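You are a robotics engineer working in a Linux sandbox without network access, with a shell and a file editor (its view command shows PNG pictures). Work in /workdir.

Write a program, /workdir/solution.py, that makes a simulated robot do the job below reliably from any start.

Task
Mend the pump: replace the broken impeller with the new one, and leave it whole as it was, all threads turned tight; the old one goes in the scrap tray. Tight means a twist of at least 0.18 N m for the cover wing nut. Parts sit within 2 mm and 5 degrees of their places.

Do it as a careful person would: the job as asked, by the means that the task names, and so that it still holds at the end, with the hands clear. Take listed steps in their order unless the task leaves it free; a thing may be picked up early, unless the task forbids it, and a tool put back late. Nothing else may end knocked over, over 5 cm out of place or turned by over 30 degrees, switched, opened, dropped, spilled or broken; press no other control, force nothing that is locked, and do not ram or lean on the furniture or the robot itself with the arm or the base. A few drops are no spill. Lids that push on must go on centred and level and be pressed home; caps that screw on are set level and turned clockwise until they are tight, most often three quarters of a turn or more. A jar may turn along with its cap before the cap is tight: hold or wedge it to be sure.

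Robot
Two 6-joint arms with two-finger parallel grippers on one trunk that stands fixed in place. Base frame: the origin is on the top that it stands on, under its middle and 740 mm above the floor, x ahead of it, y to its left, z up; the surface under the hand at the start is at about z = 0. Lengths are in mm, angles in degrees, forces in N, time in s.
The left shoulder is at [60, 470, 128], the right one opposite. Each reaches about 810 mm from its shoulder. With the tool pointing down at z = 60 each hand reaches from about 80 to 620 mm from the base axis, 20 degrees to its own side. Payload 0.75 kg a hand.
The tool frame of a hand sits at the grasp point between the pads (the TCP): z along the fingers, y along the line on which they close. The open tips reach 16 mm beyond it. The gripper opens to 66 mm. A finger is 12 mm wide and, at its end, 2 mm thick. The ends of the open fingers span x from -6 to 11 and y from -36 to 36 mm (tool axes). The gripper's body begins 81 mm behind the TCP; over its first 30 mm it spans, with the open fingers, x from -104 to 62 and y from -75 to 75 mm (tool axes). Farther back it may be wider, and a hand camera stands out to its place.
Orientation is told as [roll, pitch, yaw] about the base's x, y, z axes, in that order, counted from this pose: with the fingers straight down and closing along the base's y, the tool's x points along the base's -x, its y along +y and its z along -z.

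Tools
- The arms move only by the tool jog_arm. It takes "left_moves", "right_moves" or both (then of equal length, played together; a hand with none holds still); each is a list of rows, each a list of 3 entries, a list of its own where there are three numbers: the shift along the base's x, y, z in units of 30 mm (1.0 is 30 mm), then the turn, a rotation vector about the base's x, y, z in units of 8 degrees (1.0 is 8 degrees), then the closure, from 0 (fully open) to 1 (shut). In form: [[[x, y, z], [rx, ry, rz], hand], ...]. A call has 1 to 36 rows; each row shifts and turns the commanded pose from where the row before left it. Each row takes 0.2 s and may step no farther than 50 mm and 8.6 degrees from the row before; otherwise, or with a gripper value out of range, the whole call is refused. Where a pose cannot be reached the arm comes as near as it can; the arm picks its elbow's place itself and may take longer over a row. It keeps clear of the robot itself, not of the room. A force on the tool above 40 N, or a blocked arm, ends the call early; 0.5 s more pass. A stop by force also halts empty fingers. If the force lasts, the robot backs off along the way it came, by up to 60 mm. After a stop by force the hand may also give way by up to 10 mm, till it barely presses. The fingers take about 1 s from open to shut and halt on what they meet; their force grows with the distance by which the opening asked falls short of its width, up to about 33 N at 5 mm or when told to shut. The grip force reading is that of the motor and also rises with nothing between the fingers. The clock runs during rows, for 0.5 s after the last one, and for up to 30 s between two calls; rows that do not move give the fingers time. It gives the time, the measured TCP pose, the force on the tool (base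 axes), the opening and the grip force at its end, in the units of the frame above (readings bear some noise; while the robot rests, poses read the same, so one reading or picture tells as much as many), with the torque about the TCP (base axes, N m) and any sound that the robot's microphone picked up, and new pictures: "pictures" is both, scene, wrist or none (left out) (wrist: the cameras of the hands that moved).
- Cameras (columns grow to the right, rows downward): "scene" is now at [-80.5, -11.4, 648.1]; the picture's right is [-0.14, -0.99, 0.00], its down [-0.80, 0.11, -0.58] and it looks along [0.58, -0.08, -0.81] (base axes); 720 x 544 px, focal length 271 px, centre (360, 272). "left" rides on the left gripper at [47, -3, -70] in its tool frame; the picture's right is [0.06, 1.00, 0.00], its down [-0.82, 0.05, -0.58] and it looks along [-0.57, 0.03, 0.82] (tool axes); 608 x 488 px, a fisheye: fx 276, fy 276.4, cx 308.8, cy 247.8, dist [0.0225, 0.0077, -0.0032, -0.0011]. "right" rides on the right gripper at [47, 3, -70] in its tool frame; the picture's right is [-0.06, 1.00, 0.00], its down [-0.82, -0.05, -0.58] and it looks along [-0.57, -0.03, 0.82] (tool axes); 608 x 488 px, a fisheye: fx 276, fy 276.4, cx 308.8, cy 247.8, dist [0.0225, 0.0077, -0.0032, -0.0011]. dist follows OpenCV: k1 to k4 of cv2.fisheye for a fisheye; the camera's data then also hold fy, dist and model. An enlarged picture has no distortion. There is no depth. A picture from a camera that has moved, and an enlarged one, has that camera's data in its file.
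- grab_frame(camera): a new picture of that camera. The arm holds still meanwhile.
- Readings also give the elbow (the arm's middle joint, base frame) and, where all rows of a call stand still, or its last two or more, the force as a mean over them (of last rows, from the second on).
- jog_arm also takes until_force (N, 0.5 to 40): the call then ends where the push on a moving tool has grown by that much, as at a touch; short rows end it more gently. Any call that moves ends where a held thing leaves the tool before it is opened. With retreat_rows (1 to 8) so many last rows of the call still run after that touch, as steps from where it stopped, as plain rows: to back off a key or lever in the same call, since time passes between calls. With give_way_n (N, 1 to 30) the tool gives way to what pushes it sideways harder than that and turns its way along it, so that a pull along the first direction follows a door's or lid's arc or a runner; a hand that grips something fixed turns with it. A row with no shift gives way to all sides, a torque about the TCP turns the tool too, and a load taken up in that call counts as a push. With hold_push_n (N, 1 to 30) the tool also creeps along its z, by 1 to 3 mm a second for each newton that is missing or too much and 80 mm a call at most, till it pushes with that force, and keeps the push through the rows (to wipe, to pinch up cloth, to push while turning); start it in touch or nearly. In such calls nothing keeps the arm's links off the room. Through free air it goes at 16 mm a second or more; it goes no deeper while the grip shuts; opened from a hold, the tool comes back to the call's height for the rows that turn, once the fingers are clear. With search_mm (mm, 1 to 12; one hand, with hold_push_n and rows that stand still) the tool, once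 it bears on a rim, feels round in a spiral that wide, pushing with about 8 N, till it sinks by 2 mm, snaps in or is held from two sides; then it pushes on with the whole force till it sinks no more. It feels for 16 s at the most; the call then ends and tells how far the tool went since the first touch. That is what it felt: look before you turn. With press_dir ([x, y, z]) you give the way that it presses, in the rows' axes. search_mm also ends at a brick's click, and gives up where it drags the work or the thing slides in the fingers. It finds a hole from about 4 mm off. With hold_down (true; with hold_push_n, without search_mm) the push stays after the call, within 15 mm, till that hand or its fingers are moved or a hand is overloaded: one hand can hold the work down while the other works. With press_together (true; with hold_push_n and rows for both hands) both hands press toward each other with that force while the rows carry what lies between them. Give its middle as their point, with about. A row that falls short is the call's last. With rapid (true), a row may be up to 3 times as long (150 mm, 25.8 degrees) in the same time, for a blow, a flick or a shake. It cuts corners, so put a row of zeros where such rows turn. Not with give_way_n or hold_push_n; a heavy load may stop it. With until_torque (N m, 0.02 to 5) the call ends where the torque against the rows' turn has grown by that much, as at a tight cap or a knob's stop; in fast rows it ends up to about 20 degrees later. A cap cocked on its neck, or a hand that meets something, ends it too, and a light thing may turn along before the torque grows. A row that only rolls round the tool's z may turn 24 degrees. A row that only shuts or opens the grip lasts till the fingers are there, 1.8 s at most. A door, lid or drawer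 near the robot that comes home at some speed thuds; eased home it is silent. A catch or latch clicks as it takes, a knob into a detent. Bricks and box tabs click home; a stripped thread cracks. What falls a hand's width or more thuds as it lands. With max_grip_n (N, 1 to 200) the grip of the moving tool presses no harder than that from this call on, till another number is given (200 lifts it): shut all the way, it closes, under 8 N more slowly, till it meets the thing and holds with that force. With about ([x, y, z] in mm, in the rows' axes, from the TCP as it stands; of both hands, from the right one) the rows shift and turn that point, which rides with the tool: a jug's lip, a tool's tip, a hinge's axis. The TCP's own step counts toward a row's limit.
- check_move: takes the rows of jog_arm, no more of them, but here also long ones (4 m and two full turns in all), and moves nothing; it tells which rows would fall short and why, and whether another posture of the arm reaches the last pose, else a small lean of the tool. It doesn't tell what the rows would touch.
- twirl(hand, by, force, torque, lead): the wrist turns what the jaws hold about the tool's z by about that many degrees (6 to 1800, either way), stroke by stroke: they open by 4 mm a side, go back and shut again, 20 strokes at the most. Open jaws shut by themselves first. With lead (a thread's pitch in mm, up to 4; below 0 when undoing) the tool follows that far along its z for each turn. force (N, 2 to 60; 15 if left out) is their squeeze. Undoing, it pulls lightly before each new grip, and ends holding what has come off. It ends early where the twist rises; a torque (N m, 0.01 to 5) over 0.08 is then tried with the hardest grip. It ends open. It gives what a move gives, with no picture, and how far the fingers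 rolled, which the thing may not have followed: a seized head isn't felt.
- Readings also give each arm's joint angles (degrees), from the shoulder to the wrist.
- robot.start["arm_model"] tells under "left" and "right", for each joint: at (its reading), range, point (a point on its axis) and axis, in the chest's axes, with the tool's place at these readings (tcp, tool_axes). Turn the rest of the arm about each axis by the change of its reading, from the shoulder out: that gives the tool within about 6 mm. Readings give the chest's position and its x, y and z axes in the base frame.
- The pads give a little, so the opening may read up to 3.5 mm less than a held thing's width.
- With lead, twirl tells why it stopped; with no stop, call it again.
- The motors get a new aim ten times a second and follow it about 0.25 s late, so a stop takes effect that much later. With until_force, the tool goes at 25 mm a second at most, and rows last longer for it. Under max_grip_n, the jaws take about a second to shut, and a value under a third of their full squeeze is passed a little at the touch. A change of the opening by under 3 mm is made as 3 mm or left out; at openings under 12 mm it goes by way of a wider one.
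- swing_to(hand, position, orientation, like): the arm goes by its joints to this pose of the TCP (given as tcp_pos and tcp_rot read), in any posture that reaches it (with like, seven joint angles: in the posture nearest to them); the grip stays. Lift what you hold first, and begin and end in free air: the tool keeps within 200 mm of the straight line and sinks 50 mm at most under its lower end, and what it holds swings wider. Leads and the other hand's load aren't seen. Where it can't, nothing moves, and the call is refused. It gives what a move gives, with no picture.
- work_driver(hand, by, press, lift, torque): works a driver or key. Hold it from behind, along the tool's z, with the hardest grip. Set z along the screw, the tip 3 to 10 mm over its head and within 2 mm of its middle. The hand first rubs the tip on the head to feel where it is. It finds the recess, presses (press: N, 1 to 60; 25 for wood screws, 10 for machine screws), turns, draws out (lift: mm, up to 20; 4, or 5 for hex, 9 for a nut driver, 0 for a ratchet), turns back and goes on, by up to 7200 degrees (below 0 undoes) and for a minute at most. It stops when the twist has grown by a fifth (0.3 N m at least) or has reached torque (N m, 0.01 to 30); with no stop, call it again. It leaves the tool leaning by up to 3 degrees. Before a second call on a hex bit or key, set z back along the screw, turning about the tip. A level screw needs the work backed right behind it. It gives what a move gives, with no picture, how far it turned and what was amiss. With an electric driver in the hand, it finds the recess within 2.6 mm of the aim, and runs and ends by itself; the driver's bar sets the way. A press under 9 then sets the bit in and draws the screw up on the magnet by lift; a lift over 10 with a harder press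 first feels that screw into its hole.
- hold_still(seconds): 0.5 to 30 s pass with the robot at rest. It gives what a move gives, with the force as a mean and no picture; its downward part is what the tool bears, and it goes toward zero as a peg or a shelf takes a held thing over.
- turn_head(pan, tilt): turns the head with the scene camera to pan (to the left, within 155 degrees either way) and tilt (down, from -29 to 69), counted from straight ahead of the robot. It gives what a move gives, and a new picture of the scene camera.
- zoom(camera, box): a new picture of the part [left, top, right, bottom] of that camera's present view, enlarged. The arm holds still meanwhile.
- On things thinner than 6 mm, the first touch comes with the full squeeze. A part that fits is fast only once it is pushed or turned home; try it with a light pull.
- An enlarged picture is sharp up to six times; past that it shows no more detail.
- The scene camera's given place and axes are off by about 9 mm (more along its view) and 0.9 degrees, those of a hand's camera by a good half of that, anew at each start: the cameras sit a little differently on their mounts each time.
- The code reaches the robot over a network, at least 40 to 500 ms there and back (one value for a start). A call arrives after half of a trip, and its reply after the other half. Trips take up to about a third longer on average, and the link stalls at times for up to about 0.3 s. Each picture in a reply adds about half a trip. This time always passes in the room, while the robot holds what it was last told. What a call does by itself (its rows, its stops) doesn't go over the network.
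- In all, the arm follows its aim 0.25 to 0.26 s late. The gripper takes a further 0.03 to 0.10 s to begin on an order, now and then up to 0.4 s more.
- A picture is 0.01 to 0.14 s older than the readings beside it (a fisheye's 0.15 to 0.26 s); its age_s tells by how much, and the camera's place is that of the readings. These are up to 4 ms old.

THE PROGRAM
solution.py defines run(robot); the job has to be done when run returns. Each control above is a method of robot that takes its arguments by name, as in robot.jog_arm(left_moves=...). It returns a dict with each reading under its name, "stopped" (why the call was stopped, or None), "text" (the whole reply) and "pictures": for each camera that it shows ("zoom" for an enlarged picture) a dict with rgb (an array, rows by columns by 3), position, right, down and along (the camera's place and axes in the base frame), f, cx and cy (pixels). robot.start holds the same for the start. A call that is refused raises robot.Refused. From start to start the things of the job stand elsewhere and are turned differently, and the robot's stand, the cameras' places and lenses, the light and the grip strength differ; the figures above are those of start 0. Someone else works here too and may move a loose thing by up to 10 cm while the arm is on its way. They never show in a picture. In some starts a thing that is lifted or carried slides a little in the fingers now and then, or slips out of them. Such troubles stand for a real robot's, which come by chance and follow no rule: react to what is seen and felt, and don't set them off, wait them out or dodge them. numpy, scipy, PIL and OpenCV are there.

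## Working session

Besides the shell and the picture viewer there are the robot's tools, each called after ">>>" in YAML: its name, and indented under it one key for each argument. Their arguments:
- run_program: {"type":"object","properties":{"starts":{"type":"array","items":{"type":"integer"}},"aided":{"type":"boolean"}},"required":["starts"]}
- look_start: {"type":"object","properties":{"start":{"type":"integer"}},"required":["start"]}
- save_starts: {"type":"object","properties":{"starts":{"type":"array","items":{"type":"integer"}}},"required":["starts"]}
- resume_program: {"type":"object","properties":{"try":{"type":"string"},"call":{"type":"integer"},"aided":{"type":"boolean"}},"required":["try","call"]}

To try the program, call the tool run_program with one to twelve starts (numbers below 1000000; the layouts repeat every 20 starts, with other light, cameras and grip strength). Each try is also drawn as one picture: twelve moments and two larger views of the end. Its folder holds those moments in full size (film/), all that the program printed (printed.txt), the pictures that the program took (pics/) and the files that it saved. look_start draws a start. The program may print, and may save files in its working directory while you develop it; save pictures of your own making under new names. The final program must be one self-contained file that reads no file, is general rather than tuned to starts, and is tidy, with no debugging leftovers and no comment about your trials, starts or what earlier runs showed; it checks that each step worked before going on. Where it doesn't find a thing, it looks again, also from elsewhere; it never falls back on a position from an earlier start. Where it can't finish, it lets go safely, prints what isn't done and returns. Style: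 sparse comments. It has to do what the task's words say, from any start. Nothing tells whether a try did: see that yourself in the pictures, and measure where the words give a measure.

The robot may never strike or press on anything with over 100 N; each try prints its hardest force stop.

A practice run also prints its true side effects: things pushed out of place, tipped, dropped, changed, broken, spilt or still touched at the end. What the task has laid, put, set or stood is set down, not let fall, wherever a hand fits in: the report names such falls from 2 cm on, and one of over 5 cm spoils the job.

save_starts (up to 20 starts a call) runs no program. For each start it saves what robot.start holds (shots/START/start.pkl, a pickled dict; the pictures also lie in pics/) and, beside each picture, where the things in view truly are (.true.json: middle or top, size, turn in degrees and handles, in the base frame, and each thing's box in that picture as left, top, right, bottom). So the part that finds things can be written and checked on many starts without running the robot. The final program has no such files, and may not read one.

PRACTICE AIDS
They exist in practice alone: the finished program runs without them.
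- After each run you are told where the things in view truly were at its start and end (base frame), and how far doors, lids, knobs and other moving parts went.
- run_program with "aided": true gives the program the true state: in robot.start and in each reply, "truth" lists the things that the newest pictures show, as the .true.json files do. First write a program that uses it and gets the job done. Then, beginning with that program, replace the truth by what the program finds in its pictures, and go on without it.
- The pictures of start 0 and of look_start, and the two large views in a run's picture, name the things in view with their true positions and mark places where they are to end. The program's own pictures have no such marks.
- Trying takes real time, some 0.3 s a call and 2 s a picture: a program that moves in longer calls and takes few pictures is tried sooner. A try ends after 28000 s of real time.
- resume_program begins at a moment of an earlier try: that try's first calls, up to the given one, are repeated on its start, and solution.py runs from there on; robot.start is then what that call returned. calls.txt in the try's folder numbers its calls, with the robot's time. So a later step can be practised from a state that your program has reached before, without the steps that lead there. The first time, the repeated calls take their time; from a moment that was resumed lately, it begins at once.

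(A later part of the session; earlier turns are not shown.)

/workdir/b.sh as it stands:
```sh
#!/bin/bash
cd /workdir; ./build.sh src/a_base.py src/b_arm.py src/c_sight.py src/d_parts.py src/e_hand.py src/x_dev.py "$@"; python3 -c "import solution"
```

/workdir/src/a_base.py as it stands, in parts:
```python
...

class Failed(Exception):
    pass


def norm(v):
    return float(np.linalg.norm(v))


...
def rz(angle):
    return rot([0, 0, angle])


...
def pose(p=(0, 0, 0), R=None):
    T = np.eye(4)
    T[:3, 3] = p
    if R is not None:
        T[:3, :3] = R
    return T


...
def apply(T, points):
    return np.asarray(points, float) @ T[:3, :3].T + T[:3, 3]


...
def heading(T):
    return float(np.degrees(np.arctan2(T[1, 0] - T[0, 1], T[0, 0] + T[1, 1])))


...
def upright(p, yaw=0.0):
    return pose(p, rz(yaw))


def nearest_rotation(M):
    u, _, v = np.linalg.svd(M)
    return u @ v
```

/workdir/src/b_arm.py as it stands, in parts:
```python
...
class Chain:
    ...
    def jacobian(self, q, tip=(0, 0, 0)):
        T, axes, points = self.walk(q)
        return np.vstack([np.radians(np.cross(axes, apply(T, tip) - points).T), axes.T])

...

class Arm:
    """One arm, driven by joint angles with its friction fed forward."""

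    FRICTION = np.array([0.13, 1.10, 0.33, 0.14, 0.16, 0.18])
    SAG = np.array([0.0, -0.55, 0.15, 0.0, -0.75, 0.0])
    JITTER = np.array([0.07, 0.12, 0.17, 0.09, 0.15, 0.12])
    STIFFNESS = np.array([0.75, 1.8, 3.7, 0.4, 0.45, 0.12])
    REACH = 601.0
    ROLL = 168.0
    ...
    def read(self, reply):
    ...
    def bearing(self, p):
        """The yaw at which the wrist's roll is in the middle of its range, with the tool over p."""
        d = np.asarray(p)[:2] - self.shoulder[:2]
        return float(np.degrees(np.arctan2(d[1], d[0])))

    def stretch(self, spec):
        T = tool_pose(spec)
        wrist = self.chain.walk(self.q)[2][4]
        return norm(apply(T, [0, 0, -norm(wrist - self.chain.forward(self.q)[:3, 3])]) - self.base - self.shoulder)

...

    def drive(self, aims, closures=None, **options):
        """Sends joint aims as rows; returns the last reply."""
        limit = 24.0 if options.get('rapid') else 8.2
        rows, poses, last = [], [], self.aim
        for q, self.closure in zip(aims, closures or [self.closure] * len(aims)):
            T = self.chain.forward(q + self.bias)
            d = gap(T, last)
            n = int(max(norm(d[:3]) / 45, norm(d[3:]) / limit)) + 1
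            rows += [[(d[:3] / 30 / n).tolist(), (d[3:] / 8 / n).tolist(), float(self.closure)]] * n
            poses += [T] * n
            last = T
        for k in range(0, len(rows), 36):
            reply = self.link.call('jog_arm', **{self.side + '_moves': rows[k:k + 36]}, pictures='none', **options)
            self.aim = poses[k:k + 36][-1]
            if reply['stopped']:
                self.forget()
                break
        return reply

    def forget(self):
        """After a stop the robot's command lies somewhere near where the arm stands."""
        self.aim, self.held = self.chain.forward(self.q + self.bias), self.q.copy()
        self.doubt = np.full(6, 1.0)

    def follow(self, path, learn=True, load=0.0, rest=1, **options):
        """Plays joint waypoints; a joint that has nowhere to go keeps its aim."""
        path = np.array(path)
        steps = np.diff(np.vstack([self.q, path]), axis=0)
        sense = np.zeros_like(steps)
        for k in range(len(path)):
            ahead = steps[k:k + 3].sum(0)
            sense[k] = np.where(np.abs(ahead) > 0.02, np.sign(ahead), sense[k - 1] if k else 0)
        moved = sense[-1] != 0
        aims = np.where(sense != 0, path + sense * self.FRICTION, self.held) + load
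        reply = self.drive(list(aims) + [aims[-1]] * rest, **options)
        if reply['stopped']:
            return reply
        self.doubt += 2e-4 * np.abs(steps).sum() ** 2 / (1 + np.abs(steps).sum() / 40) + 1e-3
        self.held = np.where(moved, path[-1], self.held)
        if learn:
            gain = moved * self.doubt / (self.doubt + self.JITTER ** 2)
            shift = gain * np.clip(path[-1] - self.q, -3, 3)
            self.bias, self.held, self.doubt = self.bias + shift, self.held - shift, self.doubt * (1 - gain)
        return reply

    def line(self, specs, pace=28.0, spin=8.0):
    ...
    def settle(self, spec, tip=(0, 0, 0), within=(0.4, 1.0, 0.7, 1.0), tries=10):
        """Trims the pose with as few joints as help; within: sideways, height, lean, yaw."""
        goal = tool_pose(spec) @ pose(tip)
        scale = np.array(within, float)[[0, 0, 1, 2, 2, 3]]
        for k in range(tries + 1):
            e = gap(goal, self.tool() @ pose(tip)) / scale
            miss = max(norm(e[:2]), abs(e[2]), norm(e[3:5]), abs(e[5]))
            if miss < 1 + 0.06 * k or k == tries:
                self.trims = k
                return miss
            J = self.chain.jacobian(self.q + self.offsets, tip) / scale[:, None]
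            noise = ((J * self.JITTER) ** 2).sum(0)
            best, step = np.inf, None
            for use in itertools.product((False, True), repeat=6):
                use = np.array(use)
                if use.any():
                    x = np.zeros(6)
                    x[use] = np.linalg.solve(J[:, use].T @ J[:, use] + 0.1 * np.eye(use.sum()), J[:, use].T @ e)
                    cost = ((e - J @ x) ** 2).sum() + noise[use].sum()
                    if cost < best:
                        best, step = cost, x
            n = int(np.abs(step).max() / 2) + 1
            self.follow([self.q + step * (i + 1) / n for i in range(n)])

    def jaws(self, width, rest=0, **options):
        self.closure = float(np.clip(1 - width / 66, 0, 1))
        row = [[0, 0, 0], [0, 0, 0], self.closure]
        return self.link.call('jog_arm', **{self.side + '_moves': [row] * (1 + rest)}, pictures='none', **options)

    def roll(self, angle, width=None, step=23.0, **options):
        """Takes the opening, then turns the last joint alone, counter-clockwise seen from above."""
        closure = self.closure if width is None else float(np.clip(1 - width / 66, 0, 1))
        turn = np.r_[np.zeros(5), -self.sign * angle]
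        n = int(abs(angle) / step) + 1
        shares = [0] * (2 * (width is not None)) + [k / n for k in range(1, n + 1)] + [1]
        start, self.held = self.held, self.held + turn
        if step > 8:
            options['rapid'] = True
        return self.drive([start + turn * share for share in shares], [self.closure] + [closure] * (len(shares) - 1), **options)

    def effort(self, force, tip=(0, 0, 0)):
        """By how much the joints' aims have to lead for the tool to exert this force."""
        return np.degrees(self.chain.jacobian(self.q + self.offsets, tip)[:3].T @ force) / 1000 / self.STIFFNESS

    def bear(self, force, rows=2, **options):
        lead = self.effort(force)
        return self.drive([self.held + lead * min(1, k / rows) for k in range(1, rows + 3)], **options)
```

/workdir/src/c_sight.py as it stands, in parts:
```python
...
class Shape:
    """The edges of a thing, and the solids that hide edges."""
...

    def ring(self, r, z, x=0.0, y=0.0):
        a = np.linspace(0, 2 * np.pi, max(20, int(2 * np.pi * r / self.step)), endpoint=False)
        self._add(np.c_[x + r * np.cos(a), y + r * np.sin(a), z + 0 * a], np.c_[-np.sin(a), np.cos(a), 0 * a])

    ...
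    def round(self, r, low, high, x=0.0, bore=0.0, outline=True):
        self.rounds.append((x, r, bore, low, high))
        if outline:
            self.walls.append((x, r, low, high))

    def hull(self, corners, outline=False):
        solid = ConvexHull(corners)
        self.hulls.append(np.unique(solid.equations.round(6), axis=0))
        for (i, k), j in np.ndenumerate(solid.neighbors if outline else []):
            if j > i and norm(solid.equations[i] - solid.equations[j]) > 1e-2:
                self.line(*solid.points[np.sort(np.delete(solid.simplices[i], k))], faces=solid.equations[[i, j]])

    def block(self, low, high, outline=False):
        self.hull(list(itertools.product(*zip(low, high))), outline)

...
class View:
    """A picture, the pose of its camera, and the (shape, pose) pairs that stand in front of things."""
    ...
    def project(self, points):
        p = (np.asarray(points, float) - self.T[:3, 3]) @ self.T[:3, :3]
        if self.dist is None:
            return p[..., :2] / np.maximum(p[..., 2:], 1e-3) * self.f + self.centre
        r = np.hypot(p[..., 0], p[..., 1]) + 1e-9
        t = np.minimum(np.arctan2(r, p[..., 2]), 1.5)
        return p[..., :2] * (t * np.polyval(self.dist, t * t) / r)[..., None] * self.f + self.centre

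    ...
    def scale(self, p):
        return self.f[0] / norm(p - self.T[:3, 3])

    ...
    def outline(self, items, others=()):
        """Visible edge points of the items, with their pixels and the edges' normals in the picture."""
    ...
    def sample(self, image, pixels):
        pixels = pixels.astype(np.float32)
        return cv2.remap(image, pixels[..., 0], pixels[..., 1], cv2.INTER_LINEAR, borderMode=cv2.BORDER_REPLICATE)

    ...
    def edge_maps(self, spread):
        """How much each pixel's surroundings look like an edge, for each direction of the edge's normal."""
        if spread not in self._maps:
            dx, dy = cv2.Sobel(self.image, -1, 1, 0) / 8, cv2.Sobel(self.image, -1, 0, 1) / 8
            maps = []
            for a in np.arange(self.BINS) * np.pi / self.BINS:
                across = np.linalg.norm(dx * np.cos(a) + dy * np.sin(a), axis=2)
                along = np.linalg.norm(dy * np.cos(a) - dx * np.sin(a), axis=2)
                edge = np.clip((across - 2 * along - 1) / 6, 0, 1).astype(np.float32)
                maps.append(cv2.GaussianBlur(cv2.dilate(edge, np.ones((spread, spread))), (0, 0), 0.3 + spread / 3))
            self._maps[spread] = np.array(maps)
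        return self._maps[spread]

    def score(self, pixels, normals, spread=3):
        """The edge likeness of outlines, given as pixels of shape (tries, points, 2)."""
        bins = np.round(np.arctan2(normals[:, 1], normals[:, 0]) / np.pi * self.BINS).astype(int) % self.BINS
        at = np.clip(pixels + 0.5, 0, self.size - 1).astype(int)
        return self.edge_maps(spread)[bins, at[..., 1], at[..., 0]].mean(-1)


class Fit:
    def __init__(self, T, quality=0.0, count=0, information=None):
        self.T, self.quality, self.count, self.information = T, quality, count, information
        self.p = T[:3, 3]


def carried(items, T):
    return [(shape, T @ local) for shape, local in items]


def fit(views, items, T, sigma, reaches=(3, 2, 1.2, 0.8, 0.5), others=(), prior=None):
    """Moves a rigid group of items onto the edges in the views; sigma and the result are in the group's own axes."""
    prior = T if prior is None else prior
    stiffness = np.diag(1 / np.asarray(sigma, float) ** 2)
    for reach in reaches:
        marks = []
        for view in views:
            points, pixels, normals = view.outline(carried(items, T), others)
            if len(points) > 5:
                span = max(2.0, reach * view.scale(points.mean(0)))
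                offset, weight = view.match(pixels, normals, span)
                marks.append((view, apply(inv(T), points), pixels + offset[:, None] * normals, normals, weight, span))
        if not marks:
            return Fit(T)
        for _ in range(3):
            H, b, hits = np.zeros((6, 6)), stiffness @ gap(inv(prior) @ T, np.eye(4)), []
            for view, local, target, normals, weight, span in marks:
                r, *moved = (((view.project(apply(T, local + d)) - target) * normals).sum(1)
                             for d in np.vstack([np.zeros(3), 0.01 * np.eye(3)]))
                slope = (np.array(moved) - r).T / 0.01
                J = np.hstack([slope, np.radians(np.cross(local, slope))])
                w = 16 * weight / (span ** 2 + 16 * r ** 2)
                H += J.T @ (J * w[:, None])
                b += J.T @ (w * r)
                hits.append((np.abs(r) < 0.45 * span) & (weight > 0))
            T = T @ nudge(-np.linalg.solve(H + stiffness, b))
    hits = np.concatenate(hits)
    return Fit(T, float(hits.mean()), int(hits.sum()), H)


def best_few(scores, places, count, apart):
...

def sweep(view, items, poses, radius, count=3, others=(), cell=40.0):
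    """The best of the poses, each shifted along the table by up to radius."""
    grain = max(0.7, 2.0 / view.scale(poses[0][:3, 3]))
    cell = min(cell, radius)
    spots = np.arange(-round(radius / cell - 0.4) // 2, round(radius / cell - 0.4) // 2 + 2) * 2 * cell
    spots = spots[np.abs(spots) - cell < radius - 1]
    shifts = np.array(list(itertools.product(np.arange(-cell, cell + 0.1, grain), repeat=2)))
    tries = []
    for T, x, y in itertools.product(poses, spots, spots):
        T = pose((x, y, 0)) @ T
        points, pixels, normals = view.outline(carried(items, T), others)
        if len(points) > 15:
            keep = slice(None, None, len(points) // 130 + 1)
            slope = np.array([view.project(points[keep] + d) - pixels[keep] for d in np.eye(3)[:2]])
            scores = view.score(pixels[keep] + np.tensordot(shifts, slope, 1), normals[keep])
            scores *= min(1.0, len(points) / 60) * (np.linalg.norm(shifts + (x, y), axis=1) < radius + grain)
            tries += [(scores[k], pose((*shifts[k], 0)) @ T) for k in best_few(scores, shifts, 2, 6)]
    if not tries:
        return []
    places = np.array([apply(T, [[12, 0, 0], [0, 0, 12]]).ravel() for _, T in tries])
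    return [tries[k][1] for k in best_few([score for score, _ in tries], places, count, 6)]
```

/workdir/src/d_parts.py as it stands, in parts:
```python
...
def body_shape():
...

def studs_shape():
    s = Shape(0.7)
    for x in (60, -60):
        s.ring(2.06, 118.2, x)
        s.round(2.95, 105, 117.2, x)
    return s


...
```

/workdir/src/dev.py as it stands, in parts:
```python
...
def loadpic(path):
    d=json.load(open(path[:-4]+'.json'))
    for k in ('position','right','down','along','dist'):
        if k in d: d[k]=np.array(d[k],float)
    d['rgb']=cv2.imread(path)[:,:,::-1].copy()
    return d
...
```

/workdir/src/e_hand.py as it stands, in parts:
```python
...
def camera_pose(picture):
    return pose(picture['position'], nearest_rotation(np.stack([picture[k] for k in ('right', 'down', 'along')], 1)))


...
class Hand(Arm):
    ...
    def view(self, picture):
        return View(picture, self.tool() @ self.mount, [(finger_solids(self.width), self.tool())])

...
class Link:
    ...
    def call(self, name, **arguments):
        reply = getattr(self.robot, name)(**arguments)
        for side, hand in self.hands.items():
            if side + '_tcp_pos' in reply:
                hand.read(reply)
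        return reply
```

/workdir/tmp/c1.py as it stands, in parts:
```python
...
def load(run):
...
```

>>> resume_program:
  try: "011_start3"
  call: 34

```text
start 3: the program ran to its end; ended at 114 s after 58 calls; force stops 0; side effects: pump nut is still touched; picture: runs/021_start3/film.png
truly, at the start (base frame, mm): drain pump middle [276.0, -11.0, 59.0], turned -95.0 degrees; new impeller middle [369.0, -256.0, 16.0], turned -89.0 degrees; lint screen middle [267.0, -10.0, 112.0], turned -95.0 degrees; pump cover middle [267.0, -10.0, 125.0], turned -95.0 degrees; cover wing nut middle [272.0, 49.0, 120.0], turned -95.0 degrees; cover wing nut middle [262.0, -70.0, 120.0], turned -95.0 degrees; scrap tray top [324.0, 196.0, 4.0], turned -95.0 degrees; scrap tray middle [324.0, 196.0, 18.0], turned -95.0 degrees; drain pump leaflet middle [576.0, -41.0, 133.0], turned -94.0 degrees; blue parts tray middle [325.0, -307.0, 8.0], turned -89.0 degrees; yellow t-shirt middle [436.0, 437.0, 34.0], its own corners (two of the hem, then the upper outer ends) [[437.0, 368.0, 2.0], [437.0, 424.0, 1.0], [530.0, 465.0, 1.0], [355.0, 378.0, 5.0]], the middle of its top edge [442.0, 528.0, 2.0], 21% lying open
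truly, at the end (base frame, mm): drain pump middle [276.0, -11.0, 59.0], turned -95.0 degrees; new impeller middle [369.0, -256.0, 16.0], turned -89.0 degrees; pump cover middle [267.0, -10.0, 125.0], turned -95.0 degrees; cover wing nut middle [272.0, 49.0, 120.0], turned -95.0 degrees; cover wing nut middle [262.0, -70.0, 120.0], turned -126.0 degrees; scrap tray top [324.0, 196.0, 4.0], turned -95.0 degrees; scrap tray middle [324.0, 196.0, 18.0], turned -95.0 degrees; blue parts tray middle [325.0, -307.0, 8.0], turned -89.0 degrees; yellow t-shirt middle [436.0, 437.0, 34.0], its own corners (two of the hem, then the upper outer ends) [[437.0, 368.0, 2.0], [437.0, 424.0, 1.0], [530.0, 465.0, 1.0], [355.0, 378.0, 5.0]], the middle of its top edge [442.0, 528.0, 2.0], 21% lying open; drain pump leaflet middle [576.0, -41.0, 133.0], turned -94.0 degrees
og_arm stopped in row 17 (right hand): the torque grew by the amount asked; the commanded pose is now the measured one
[45 71] stop yaw -26.3 lag 0.00 Mz -0.20 w 13.5 pump [ 0.2  -0.47  0.03] nut 0.91 hand 21.4 pump -4.9
[46 73] t yaw -26.0 lag 1.80 Mz 0.09 w 13.5 
[48 74] t yaw -27.3 lag 1.99 Mz 0.17 w 13.5 pump [ 0.58 -0.42 -0.4 ] nut 0.91 hand 22.0 pump -4.9
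[49 76] t yaw -28.9 lag 1.93 Mz 0.21 w 13.5 
[51 77] t yaw -30.1 lag 2.19 Mz 0.24 w 13.5 pump [ 0.43 -0.7  -0.25] nut 0.79 hand 23.9 pump -6.0
[52 78] t yaw -31.8 lag 2.00 Mz 0.26 w 13.5 
[54 80] t yaw -33.2 lag 2.08 Mz 0.26 w 13.5 pump [ 0.47 -0.5  -0.3 ] nut 0.82 hand 24.5 pump -8.4
[55 81] t yaw -34.3 lag 2.48 Mz 0.28 w 13.8 
[57 82] t yaw -35.8 lag 2.49 Mz 0.25 w 13.8 pump [ 0.37 -0.66 -0.32] nut 0.86 hand 25.7 pump -9.8
[58 84] t yaw -37.4 lag 2.39 Mz 0.28 w 13.8 
[60 85] t yaw -38.8 lag 2.49 Mz 0.25 w 13.8 pump [ 0.43 -1.11 -0.32] nut 0.89 hand 26.9 pump -11.6
[61 86] t yaw -40.5 lag 2.28 Mz 0.26 w 13.8 
[63 88] t yaw -41.8 lag 2.54 Mz 0.27 w 13.8 pump [ 0.48 -0.89 -0.33] nut 0.92 hand 29.2 pump -12.2
[64 89] t yaw -43.4 lag 2.39 Mz 0.31 w 14.0 
[66 90] t yaw -45.0 lag 2.35 Mz 0.26 w 14.0 pump [ 0.52 -0.42 -0.36] nut 0.83 hand 31.9 pump -12.7
[67 92] t yaw -48.0 lag 2.28 Mz 0.29 w 14.3 
[69 93] t yaw -50.6 lag 2.69 Mz 0.36 w 14.3 pump [ 0.47 -0.42 -0.4 ] nut 0.90 hand 34.9 pump -15.3
[70 95] t yaw -53.6 lag 2.69 Mz 0.39 w 14.3 
[72 96] t yaw -56.4 lag 2.87 Mz 0.45 w 14.3 pump [ 0.62 -0.29 -0.39] nut 0.88 hand 35.4 pump -20.5
[73 97] t yaw -59.2 lag 3.03 Mz 0.49 w 14.3 
[75 98] t yaw -61.9 lag 3.38 Mz 0.51 w 14.3 pump [ 0.41 -0.32 -0.38] nut 0.91 hand 36.5 pump -25.0
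[76 100] t yaw -65.0 lag 3.29 Mz 0.59 w 14.6 
[78 101] t yaw -67.5 lag 3.78 Mz 0.63 w 14.6 pump [ 0.5  -0.36 -0.37] nut 0.93 hand 36.9 pump -30.2
[80 103] eased yaw -66.4 lag 1.15 Mz 0.03 w 14.3 pump [ 0.36 -0.48 -0.34] nut 0.94 hand 35.4 pump -30.7
[81 104] u yaw -64.6 lag 1.07 Mz -0.03 w 14.0 
[83 106] u yaw -62.7 lag 0.99 Mz -0.01 w 14.0 pump [ 0.5  -0.47 -0.38] nut 0.91 hand 31.1 pump -31.2
[84 107] u yaw -60.9 lag 0.69 Mz -0.03 w 13.8 
[86 108] u yaw -58.5 lag 1.12 Mz 0.00 w 13.8 pump [ 0.48 -0.39 -0.34] nut 0.87 hand 27.2 pump -31.0
[87 110] u yaw -56.8 lag 0.81 Mz -0.10 w 13.5 
[89 111] u yaw -55.2 lag 0.47 Mz -0.13 w 13.5 pump [ 0.36 -0.45 -0.36] nut 0.89 hand 23.8 pump -31.0
[90 112] u yaw -53.3 lag 0.33 Mz -0.16 w 13.5 
[92 114] u yaw -51.9 lag -0.23 Mz -0.25 w 13.5 pump [ 0.39 -0.46 -0.35] nut 0.85 hand 20.1 pump -31.4
```

```bash
cd /workdir; head -12 runs/021_start3/log.txt
```

```text
[43 65] undo yaw 59.4 lag -0.73 Mz -0.05 w 14.3 pump [ 1.68 -0.5  -0.73] nut 0.84 hand -0.9 pump 59.3
[44 71] STOPPED jog_arm stopped in row 17 (right hand): the torque grew by the amount asked; the commanded pose is now the measured one
[45 71] stop yaw -26.3 lag 0.00 Mz -0.20 w 13.5 pump [ 0.2  -0.47  0.03] nut 0.91 hand 21.4 pump -4.9
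[46 73] t yaw -26.0 lag 1.80 Mz 0.09 w 13.5 
[48 74] t yaw -27.3 lag 1.99 Mz 0.17 w 13.5 pump [ 0.58 -0.42 -0.4 ] nut 0.91 hand 22.0 pump -4.9
[49 76] t yaw -28.9 lag 1.93 Mz 0.21 w 13.5 
[51 77] t yaw -30.1 lag 2.19 Mz 0.24 w 13.5 pump [ 0.43 -0.7  -0.25] nut 0.79 hand 23.9 pump -6.0
[52 78] t yaw -31.8 lag 2.00 Mz 0.26 w 13.5 
[54 80] t yaw -33.2 lag 2.08 Mz 0.26 w 13.5 pump [ 0.47 -0.5  -0.3 ] nut 0.82 hand 24.5 pump -8.4
[55 81] t yaw -34.3 lag 2.48 Mz 0.28 w 13.8 
[57 82] t yaw -35.8 lag 2.49 Mz 0.25 w 13.8 pump [ 0.37 -0.66 -0.32] nut 0.86 hand 25.7 pump -9.8
[58 84] t yaw -37.4 lag 2.39 Mz 0.28 w 13.8 
```

```bash
cd /workdir; mkdir -p old; cp -r src old/src1; python3 - <<'E'
import re
s=open('src/a_base.py').read()
s=s.replace('''class Failed(Exception):
    pass
''','''class Failed(Exception):
    pass


class Stopped(Failed):
    pass
''')
s=s.replace('''def nearest_rotation(M):''','''def spun(angle):
    return pose(R=rz(angle))


def levelled(T, pivot=0.0):
    """The same pose without its lean, which is taken out about a point on its axis."""
    return upright(apply(T, [0, 0, pivot]) - [0, 0, pivot], heading(T))


def nearest_rotation(M):''')
open('src/a_base.py','w').write(s.rstrip()+'\n\n\n')

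s=open('src/b_arm.py').read()
s=s.replace('''            if reply['stopped']:
                self.forget()
                break
        return reply
''','''            if reply['stopped']:
                self.forget()
                raise Stopped(reply['stopped'])
        return reply
''')
s=s.replace('''        if reply['stopped']:
            return reply
        self.doubt +=''','''        self.doubt +=''')
s=s.replace('''    def drive(self, aims''','''    def within_reach(self, spec):
        """The same place, with the tool leaning outward as far as the arm's length asks for."""
        out = rz(self.bearing(spec)) @ [0, -1, 0]
        for angle in range(0, 41, 2):
            leaning = np.asarray(spec, float) + np.r_[0, 0, 0, angle * out[:2], 0]
            if self.stretch(leaning) < self.REACH:
                return leaning
        raise Failed('the %s arm does not reach that far' % self.side)

    def drive(self, aims''')
s=s.replace('''            J = self.chain.jacobian(self.q + self.offsets, tip) / scale[:, None]
''','''            if k > 1 and norm(e[:3] * scale[:3]) > 6:
                raise Failed('the %s arm is held back' % self.side)
            J = self.chain.jacobian(self.q + self.offsets, tip) / scale[:, None]
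''')
s=s.replace('''    def jaws(self, width, rest=0, **options):
        self.closure = float(np.clip(1 - width / 66, 0, 1))
        row = [[0, 0, 0], [0, 0, 0], self.closure]
        return self.link.call('jog_arm', **{self.side + '_moves': [row] * (1 + rest)}, pictures='none', **options)
''','''    def jaws(self, width):
        self.closure = closure_for(width)
        self.drive([self.held])
''')
s=s.replace("else float(np.clip(1 - width / 66, 0, 1))","else closure_for(width)")
s=s.replace('''class Arm:''','''def closure_for(width):
    return float(np.clip(1 - width / 66, 0, 1))


class Arm:''')
s=s[:s.index('    def bear(')]+'''    def bear(self, force, tip=(0, 0, 0)):
        """Makes the tool exert this force where it stands."""
        self.drive([self.held + self.effort(force, tip)] * 3)

    def ease(self):
        self.held = self.q.copy()
        self.drive([self.held] * 2)


'''
open('src/b_arm.py','w').write(s)

s=open('src/c_sight.py').read()
s=s[:s.index('def sweep(')]+'''def sweep(view, items, poses, radius, count=3, others=()):
    """The best of the poses, each shifted along the table by up to radius."""
    distance = norm(poses[0][:3, 3] - view.T[:3, 3])
    grain, cells = max(0.6, 2.0 * distance / view.f[0]), int(radius / (0.12 * distance)) + 1
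    half = radius / cells
    shifts = np.array(list(itertools.product(np.arange(-half, half + grain / 2, grain), repeat=2)))
    tries = []
    for T, x, y in itertools.product(poses, *[np.arange(half - radius, radius, 2 * half)] * 2):
        T = pose((x, y, 0)) @ T
        points, pixels, normals = view.outline(carried(items, T), others)
        if len(points) > 30:
            some = np.linspace(0, len(points) - 1, min(len(points), 120)).astype(int)
            slope = np.array([view.project(points[some] + d) - pixels[some] for d in np.eye(3)[:2]])
            scores = view.score(pixels[some] + np.tensordot(shifts, slope, 1), normals[some])
            tries += [(scores[k], pose((*shifts[k], 0)) @ T) for k in best_few(scores, shifts, 2, 4 * grain)]
    if not tries:
        return []
    places = np.array([apply(T, [[12, 0, 0], [0, 0, 12]]).ravel() for _, T in tries])
    return [tries[k][1] for k in best_few([score for score, _ in tries], places, count, 6 * grain)]


def best_fit(view, items, starts, sigma, others=()):
    fits = [fit([view], items, T, sigma, others=others) for T in starts]
    return max(fits, key=lambda found: found.quality, default=Fit(pose()))


def scan(view, items, T, sigma, radius, turns=(0,), others=()):
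    """Fits the items near T; unless that fits well, also tries them shifted and turned."""
    found = fit([view], items, T, sigma, others=others)
    if found.quality < 0.8:
        starts = sweep(view, items, [T @ spun(angle) for angle in turns], radius, others=others)
        found = max(found, best_fit(view, items, starts, sigma, others), key=lambda f: f.quality)
    return found


'''
s=s.replace("return Fit(T, float(hits.mean()), int(hits.sum()), H)","return Fit(T, hits.sum() / max(len(hits), least), H)")
s=s.replace("def fit(views, items, T, sigma, reaches=(3, 2, 1.2, 0.8, 0.5), others=(), prior=None):","def fit(views, items, T, sigma, reaches=(3, 2, 1.2, 0.8, 0.5), others=(), least=50):")
s=s.replace("    prior = T if prior is None else prior\n    stiffness = np.diag(1 / np.asarray(sigma, float) ** 2)","    prior, stiffness = T, np.diag(1 / np.asarray(sigma, float) ** 2)")
s=s.replace('''quality=0.0, count=0, information=None):
        self.T, self.quality, self.count, self.information = T, quality, count, information
        self.p = T[:3, 3]''','''quality=0.0, information=None):
        self.T, self.quality, self.information = T, quality, information''')
s=s.replace('''            self._maps[spread] = np.array(maps)''','''            self._maps[spread] = np.array(maps) - 0.5 * np.roll(maps, self.BINS // 2, 0)''')
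open('src/c_sight.py','w').write(s)

s=open('src/d_parts.py').read()
s=s[:s.index('def studs_shape')]+'''def pin_shape(low, high):
    s = Shape(0.5)
    s.ring(2.03, high)
    s.ring(2.98, high - 1.05)
    s.round(2.98, low, high - 1.05)
    return s


def tray_shape():
    s = Shape(4)
    for k in range(4):
        for half, z in ((65, 35), (62, 35), (64, 0)):
            s.line(*apply(spun(90 * k), [(half, -52, z), (half, 52, z)]))
        s.hull(apply(spun(90 * k), list(itertools.product((62, 65), (-62, 62), (0, 35)))))
    s.block((-63, -63, 0), (63, 63, 4))
    return s


def nut_shape():
    s = Shape(1)
    for r, z in ((7.82, 0), (7.82, 9.05), (3.33, 9.05)):
        s.ring(r, z)
    s.round(7.82, 0, 9.05)
    wing = ((4.8, 8.6), (11.4, 18.9), (14.6, 19.5), (17.4, 17.8), (17.9, 12.2), (11.7, 4.2), (7, 3.3))
    for k in (1, -1):
        s.hull([(k * x, y, z) for x, z in wing for y in (2, -2)], True)
    return s


def cover_shape():
    s = Shape(2)
    for r, z in ((43, 5), (16.1, 40), (11.8, 40)):
        s.ring(r, z)
    s.round(43, 0, 5, outline=False)
    s.round(16, 5, 40, bore=11.8, outline=False)
    for k in (1, -1):
        s.line((k * 42.5, 9.8, 5), (k * 70, 9.8, 5), (k * 70, -9.8, 5), (k * 42.5, -9.8, 5))
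        s.ring(3.93, 5, k * 60)
    s.block((-70, -9.8, 0), (70, 9.8, 5))
    return s


def screen_shape():
    s = Shape(1.5)
    s.ring(37.3, 2.5)
    s.ring(5.05, 24)
    s.round(37.3, 0, 2.5, outline=False)
    s.round(7.1, 2.5, 21.5)
    for count, r in ((10, 12.8), (16, 20.6), (22, 28.4)):
        for a in np.linspace(0, 2 * np.pi, count, endpoint=False):
            s.ring(2.5, 2.5, r * np.cos(a), r * np.sin(a), least=6)
    return s


def cap_shape():
    s = Shape(1)
    for r, z in ((7, 14), (8.95, 12.5), (8.95, 0)):
        s.ring(r, z)
    s.round(8.95, 0, 12.5)
    return s


def impeller_shape(vanes):
    s = Shape(1.5)
    for r, z in ((28, 2.5), (9, 24), (3.3, 24)):
        s.ring(r, z)
    s.round(28, 0, 2.5, outline=False)
    s.round(9, 2.5, 24)
    vane = [(x, y, z) for x, top in ((9, 13.7), (27.9, 11.6)) for y in (1.25, -1.25) for z in (2, top)]
    for k in range(vanes):
        s.hull(apply(spun(60 * k), vane), True)
    return s


class Thing:
    """period: the turn after which it looks the same; redness: the range of log(red / green) on its patch."""

    redness, patch = (-9, 9), (0, 0)

    def __init__(self):
        self.T = None

    def items(self):
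        return [(self.shape, pose())]

    def turns(self):
        return np.arange(0, self.period, min(20, 400 / self.radius))

    def has_its_colour(self, view, T):
        a = np.linspace(0, 2 * np.pi, 24)
        points = apply(T, np.c_[self.patch[0] * np.cos(a), self.patch[0] * np.sin(a), self.patch[1] + 0 * a])
        colour = np.log(view.sample(view.rgb, view.project(points)[None])[0] + 4.0)
        return self.redness[0] < np.median(colour[:, 0] - colour[:, 1]) < self.redness[1]


class Tray(Thing):
    name, shape, radius, height, period = 'scrap tray', tray_shape(), 85, 35, 90
    redness, patch = (0.5, 9), (35, 4)


class Part(Thing):
    """tip, twist, ahead: how it is gripped; entry: how far over its seat it meets its guide."""

    twist, ahead = 0, 3.0

    def __init__(self, x=0.0, mounted=True):
        super().__init__()
        self.seat = pose((x, 0, self.level))
        self.local = self.seat if mounted else None


class Nut(Part):
    name, shape, radius, height, period = 'wing nut', nut_shape(), 18, 20, 180
    level, entry, tip, opening, width, ahead = 110, 8.2, 2.2, 43, 14.3, 0.8


class Cover(Part):
    name, shape, radius, height, period = 'cover', cover_shape(), 70, 40, 180
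    level, entry, tip, opening, width, twist = 105, 13.2, 20, 50, 31, 90


class Screen(Part):
    name, shape, radius, height, period = 'lint screen', screen_shape(), 38, 24, 180
    level, entry, tip, opening, width = 100, 5, 9, 32, 12.5


class Cap(Part):
    name, shape, radius, height, period = 'red cap', cap_shape(), 9, 14, 1
    level, entry, tip, opening, width = 84, 8.1, 3, 30, 16.5
    redness, patch = (0.3, 9), (7.5, 13.5)


class NewImpeller(Part):
    name, shape, radius, height, period = 'new impeller', impeller_shape(6), 28, 24, 60
    level, entry, tip, opening, width = 60, 32.1, 16, 30, 16.5
    redness, patch = (-9, 0.17), (6, 24)


class OldImpeller(NewImpeller):
    name, shape, period = 'broken impeller', impeller_shape(0), 1
    redness = (0.1, 0.6)


class Pump(Thing):
    name, shape, radius, height, period = 'pump', body_shape(), 85, 145, 360
    stud, shaft = pin_shape(104, 118.2), pin_shape(60, 92.1)

    def __init__(self, parts):
        super().__init__()
        self.parts = parts

    def items(self):
        mounted = [part for part in self.parts if part.local is not None]
        lid = max([part.level for part in mounted if part.radius > 35], default=0)
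        return ([(self.shape, pose()), (self.shaft, pose())] + [(self.stud, pose((x, 0, 0))) for x in (60, -60)]
                + [(part.shape, part.local) for part in mounted if part.level >= lid])


'''
open('src/d_parts.py','w').write(s)
s=open('src/c_sight.py').read()
s=s.replace('''    def ring(self, r, z, x=0.0, y=0.0):
        a = np.linspace(0, 2 * np.pi, max(20, int(2 * np.pi * r / self.step)), endpoint=False)''','''    def ring(self, r, z, x=0.0, y=0.0, least=20):
        a = np.linspace(0, 2 * np.pi, max(least, int(2 * np.pi * r / self.step)), endpoint=False)''')
open('src/c_sight.py','w').write(s)
E
cat > tmp/f1.py <<'E'
import sys,time;sys.path.insert(0,'src')
from dev import *
from e_hand import *
from multiprocessing import Pool
np.set_printoptions(suppress=True,precision=1,linewidth=200)
def one(k):
    th=json.load(open('shots/%d/pics/000_scene.true.json'%k))['things'];g=lambda n:[t for t in th if t['name']==n and 'centre' in t][0]
    p=loadpic('shots/%d/pics/000_scene.png'%k);v=View(p,camera_pose(p));out='%d'%k
    for thing,name,z in ((Pump([Cover(),Nut(60),Nut(-60)]),'pump cover',0),(Tray(),'scrap tray',0),(NewImpeller(),'new impeller',4)):
        t0=time.time();turns=np.arange(0,min(thing.period,180),15)
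        c=[T for y in (-220,220) for T in sweep(v,thing.items(),[upright((280,y,z),a) for a in turns],220,6)]
        f=sorted([fit([v],thing.items(),T,[10,10,8,1,1,8],(6,4)) for T in c],key=lambda f:-f.quality)
        d=[norm(x.T[:2,3]-g(name)['centre'][:2]) for x in f];i=int(np.argmin(d));j=int(np.argmin([norm(T[:2,3]-g(name)['centre'][:2]) for T in c]))
        out+=' | rank %d/%d d %.0f q %.2f next %.2f %.0fs'%(j%6,i,d[i],f[i].quality,max(x.quality for x,e in zip(f,d) if e>40),time.time()-t0)
    return out
print('\n'.join(Pool(4).map(one,range(20))))
E
nproc; time python3 tmp/f1.py
```

```text
2
0 | rank 0/0 d 9 q 0.65 next 0.51 4s | rank 0/0 d 7 q 0.85 next 0.74 1s | rank 0/0 d 5 q 0.79 next 0.54 1s
1 | rank 0/0 d 23 q 0.83 next 0.45 5s | rank 0/0 d 20 q 0.72 next 0.64 1s | rank 5/7 d 22 q 0.41 next 0.51 1s
2 | rank 5/7 d 13 q 0.39 next 0.50 4s | rank 0/0 d 15 q 0.92 next 0.63 1s | rank 0/0 d 6 q 0.82 next 0.51 1s
3 | rank 0/0 d 17 q 0.63 next 0.46 5s | rank 0/0 d 20 q 0.74 next 0.62 1s | rank 0/0 d 23 q 0.82 next 0.51 1s
4 | rank 0/0 d 13 q 0.61 next 0.45 4s | rank 1/1 d 15 q 0.74 next 0.63 1s | rank 0/0 d 14 q 0.77 next 0.54 1s
5 | rank 0/0 d 21 q 0.58 next 0.41 5s | rank 1/1 d 11 q 0.67 next 0.50 1s | rank 0/0 d 18 q 0.84 next 0.53 1s
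6 | rank 0/0 d 12 q 0.63 next 0.44 5s | rank 1/1 d 14 q 0.66 next 0.52 1s | rank 0/0 d 12 q 0.88 next 0.61 1s
7 | rank 0/0 d 7 q 0.68 next 0.49 4s | rank 0/0 d 7 q 0.84 next 0.62 1s | rank 0/0 d 4 q 0.77 next 0.56 1s
8 | rank 0/0 d 6 q 0.74 next 0.50 5s | rank 0/0 d 13 q 0.70 next 0.60 1s | rank 0/0 d 10 q 0.86 next 0.58 1s
9 | rank 1/6 d 15 q 0.39 next 0.42 5s | rank 1/4 d 6 q 0.47 next 0.50 1s | rank 0/0 d 15 q 0.76 next 0.51 1s
10 | rank 3/4 d 8 q 0.38 next 0.44 5s | rank 0/1 d 12 q 0.63 next 0.49 1s | rank 0/0 d 6 q 0.69 next 0.53 1s
11 | rank 0/0 d 3 q 0.70 next 0.47 5s | rank 0/0 d 4 q 0.73 next 0.67 1s | rank 0/0 d 11 q 0.84 next 0.62 1s
12 | rank 0/0 d 6 q 0.56 next 0.47 4s | rank 0/0 d 5 q 0.78 next 0.58 1s | rank 0/0 d 20 q 0.81 next 0.54 1s
13 | rank 0/0 d 12 q 0.67 next 0.43 5s | rank 0/0 d 7 q 0.82 next 0.56 1s | rank 0/0 d 14 q 0.82 next 0.52 1s
14 | rank 0/0 d 15 q 0.72 next 0.42 5s | rank 0/0 d 16 q 0.73 next 0.50 1s | rank 3/6 d 7 q 0.39 next 0.53 1s
15 | rank 0/0 d 21 q 0.70 next 0.48 5s | rank 1/1 d 11 q 0.65 next 0.54 1s | rank 0/0 d 15 q 0.81 next 0.57 1s
16 | rank 0/0 d 2 q 0.70 next 0.50 3s | rank 0/4 d 9 q 0.61 next 0.68 0s | rank 0/0 d 8 q 0.80 next 0.57 0s
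17 | rank 0/0 d 14 q 0.71 next 0.49 3s | rank 0/0 d 16 q 0.84 next 0.51 0s | rank 0/0 d 14 q 0.84 next 0.54 0s
18 | rank 0/1 d 7 q 0.62 next 0.42 3s | rank 0/0 d 13 q 0.74 next 0.54 0s | rank 0/0 d 15 q 0.81 next 0.49 0s
19 | rank 0/0 d 19 q 0.71 next 0.49 2s | rank 0/0 d 21 q 0.83 next 0.72 0s | rank 3/0 d 17 q 0.68 next 0.57 0s
real	0m31.497s
user	1m0.924s
sys	0m1.034s
```

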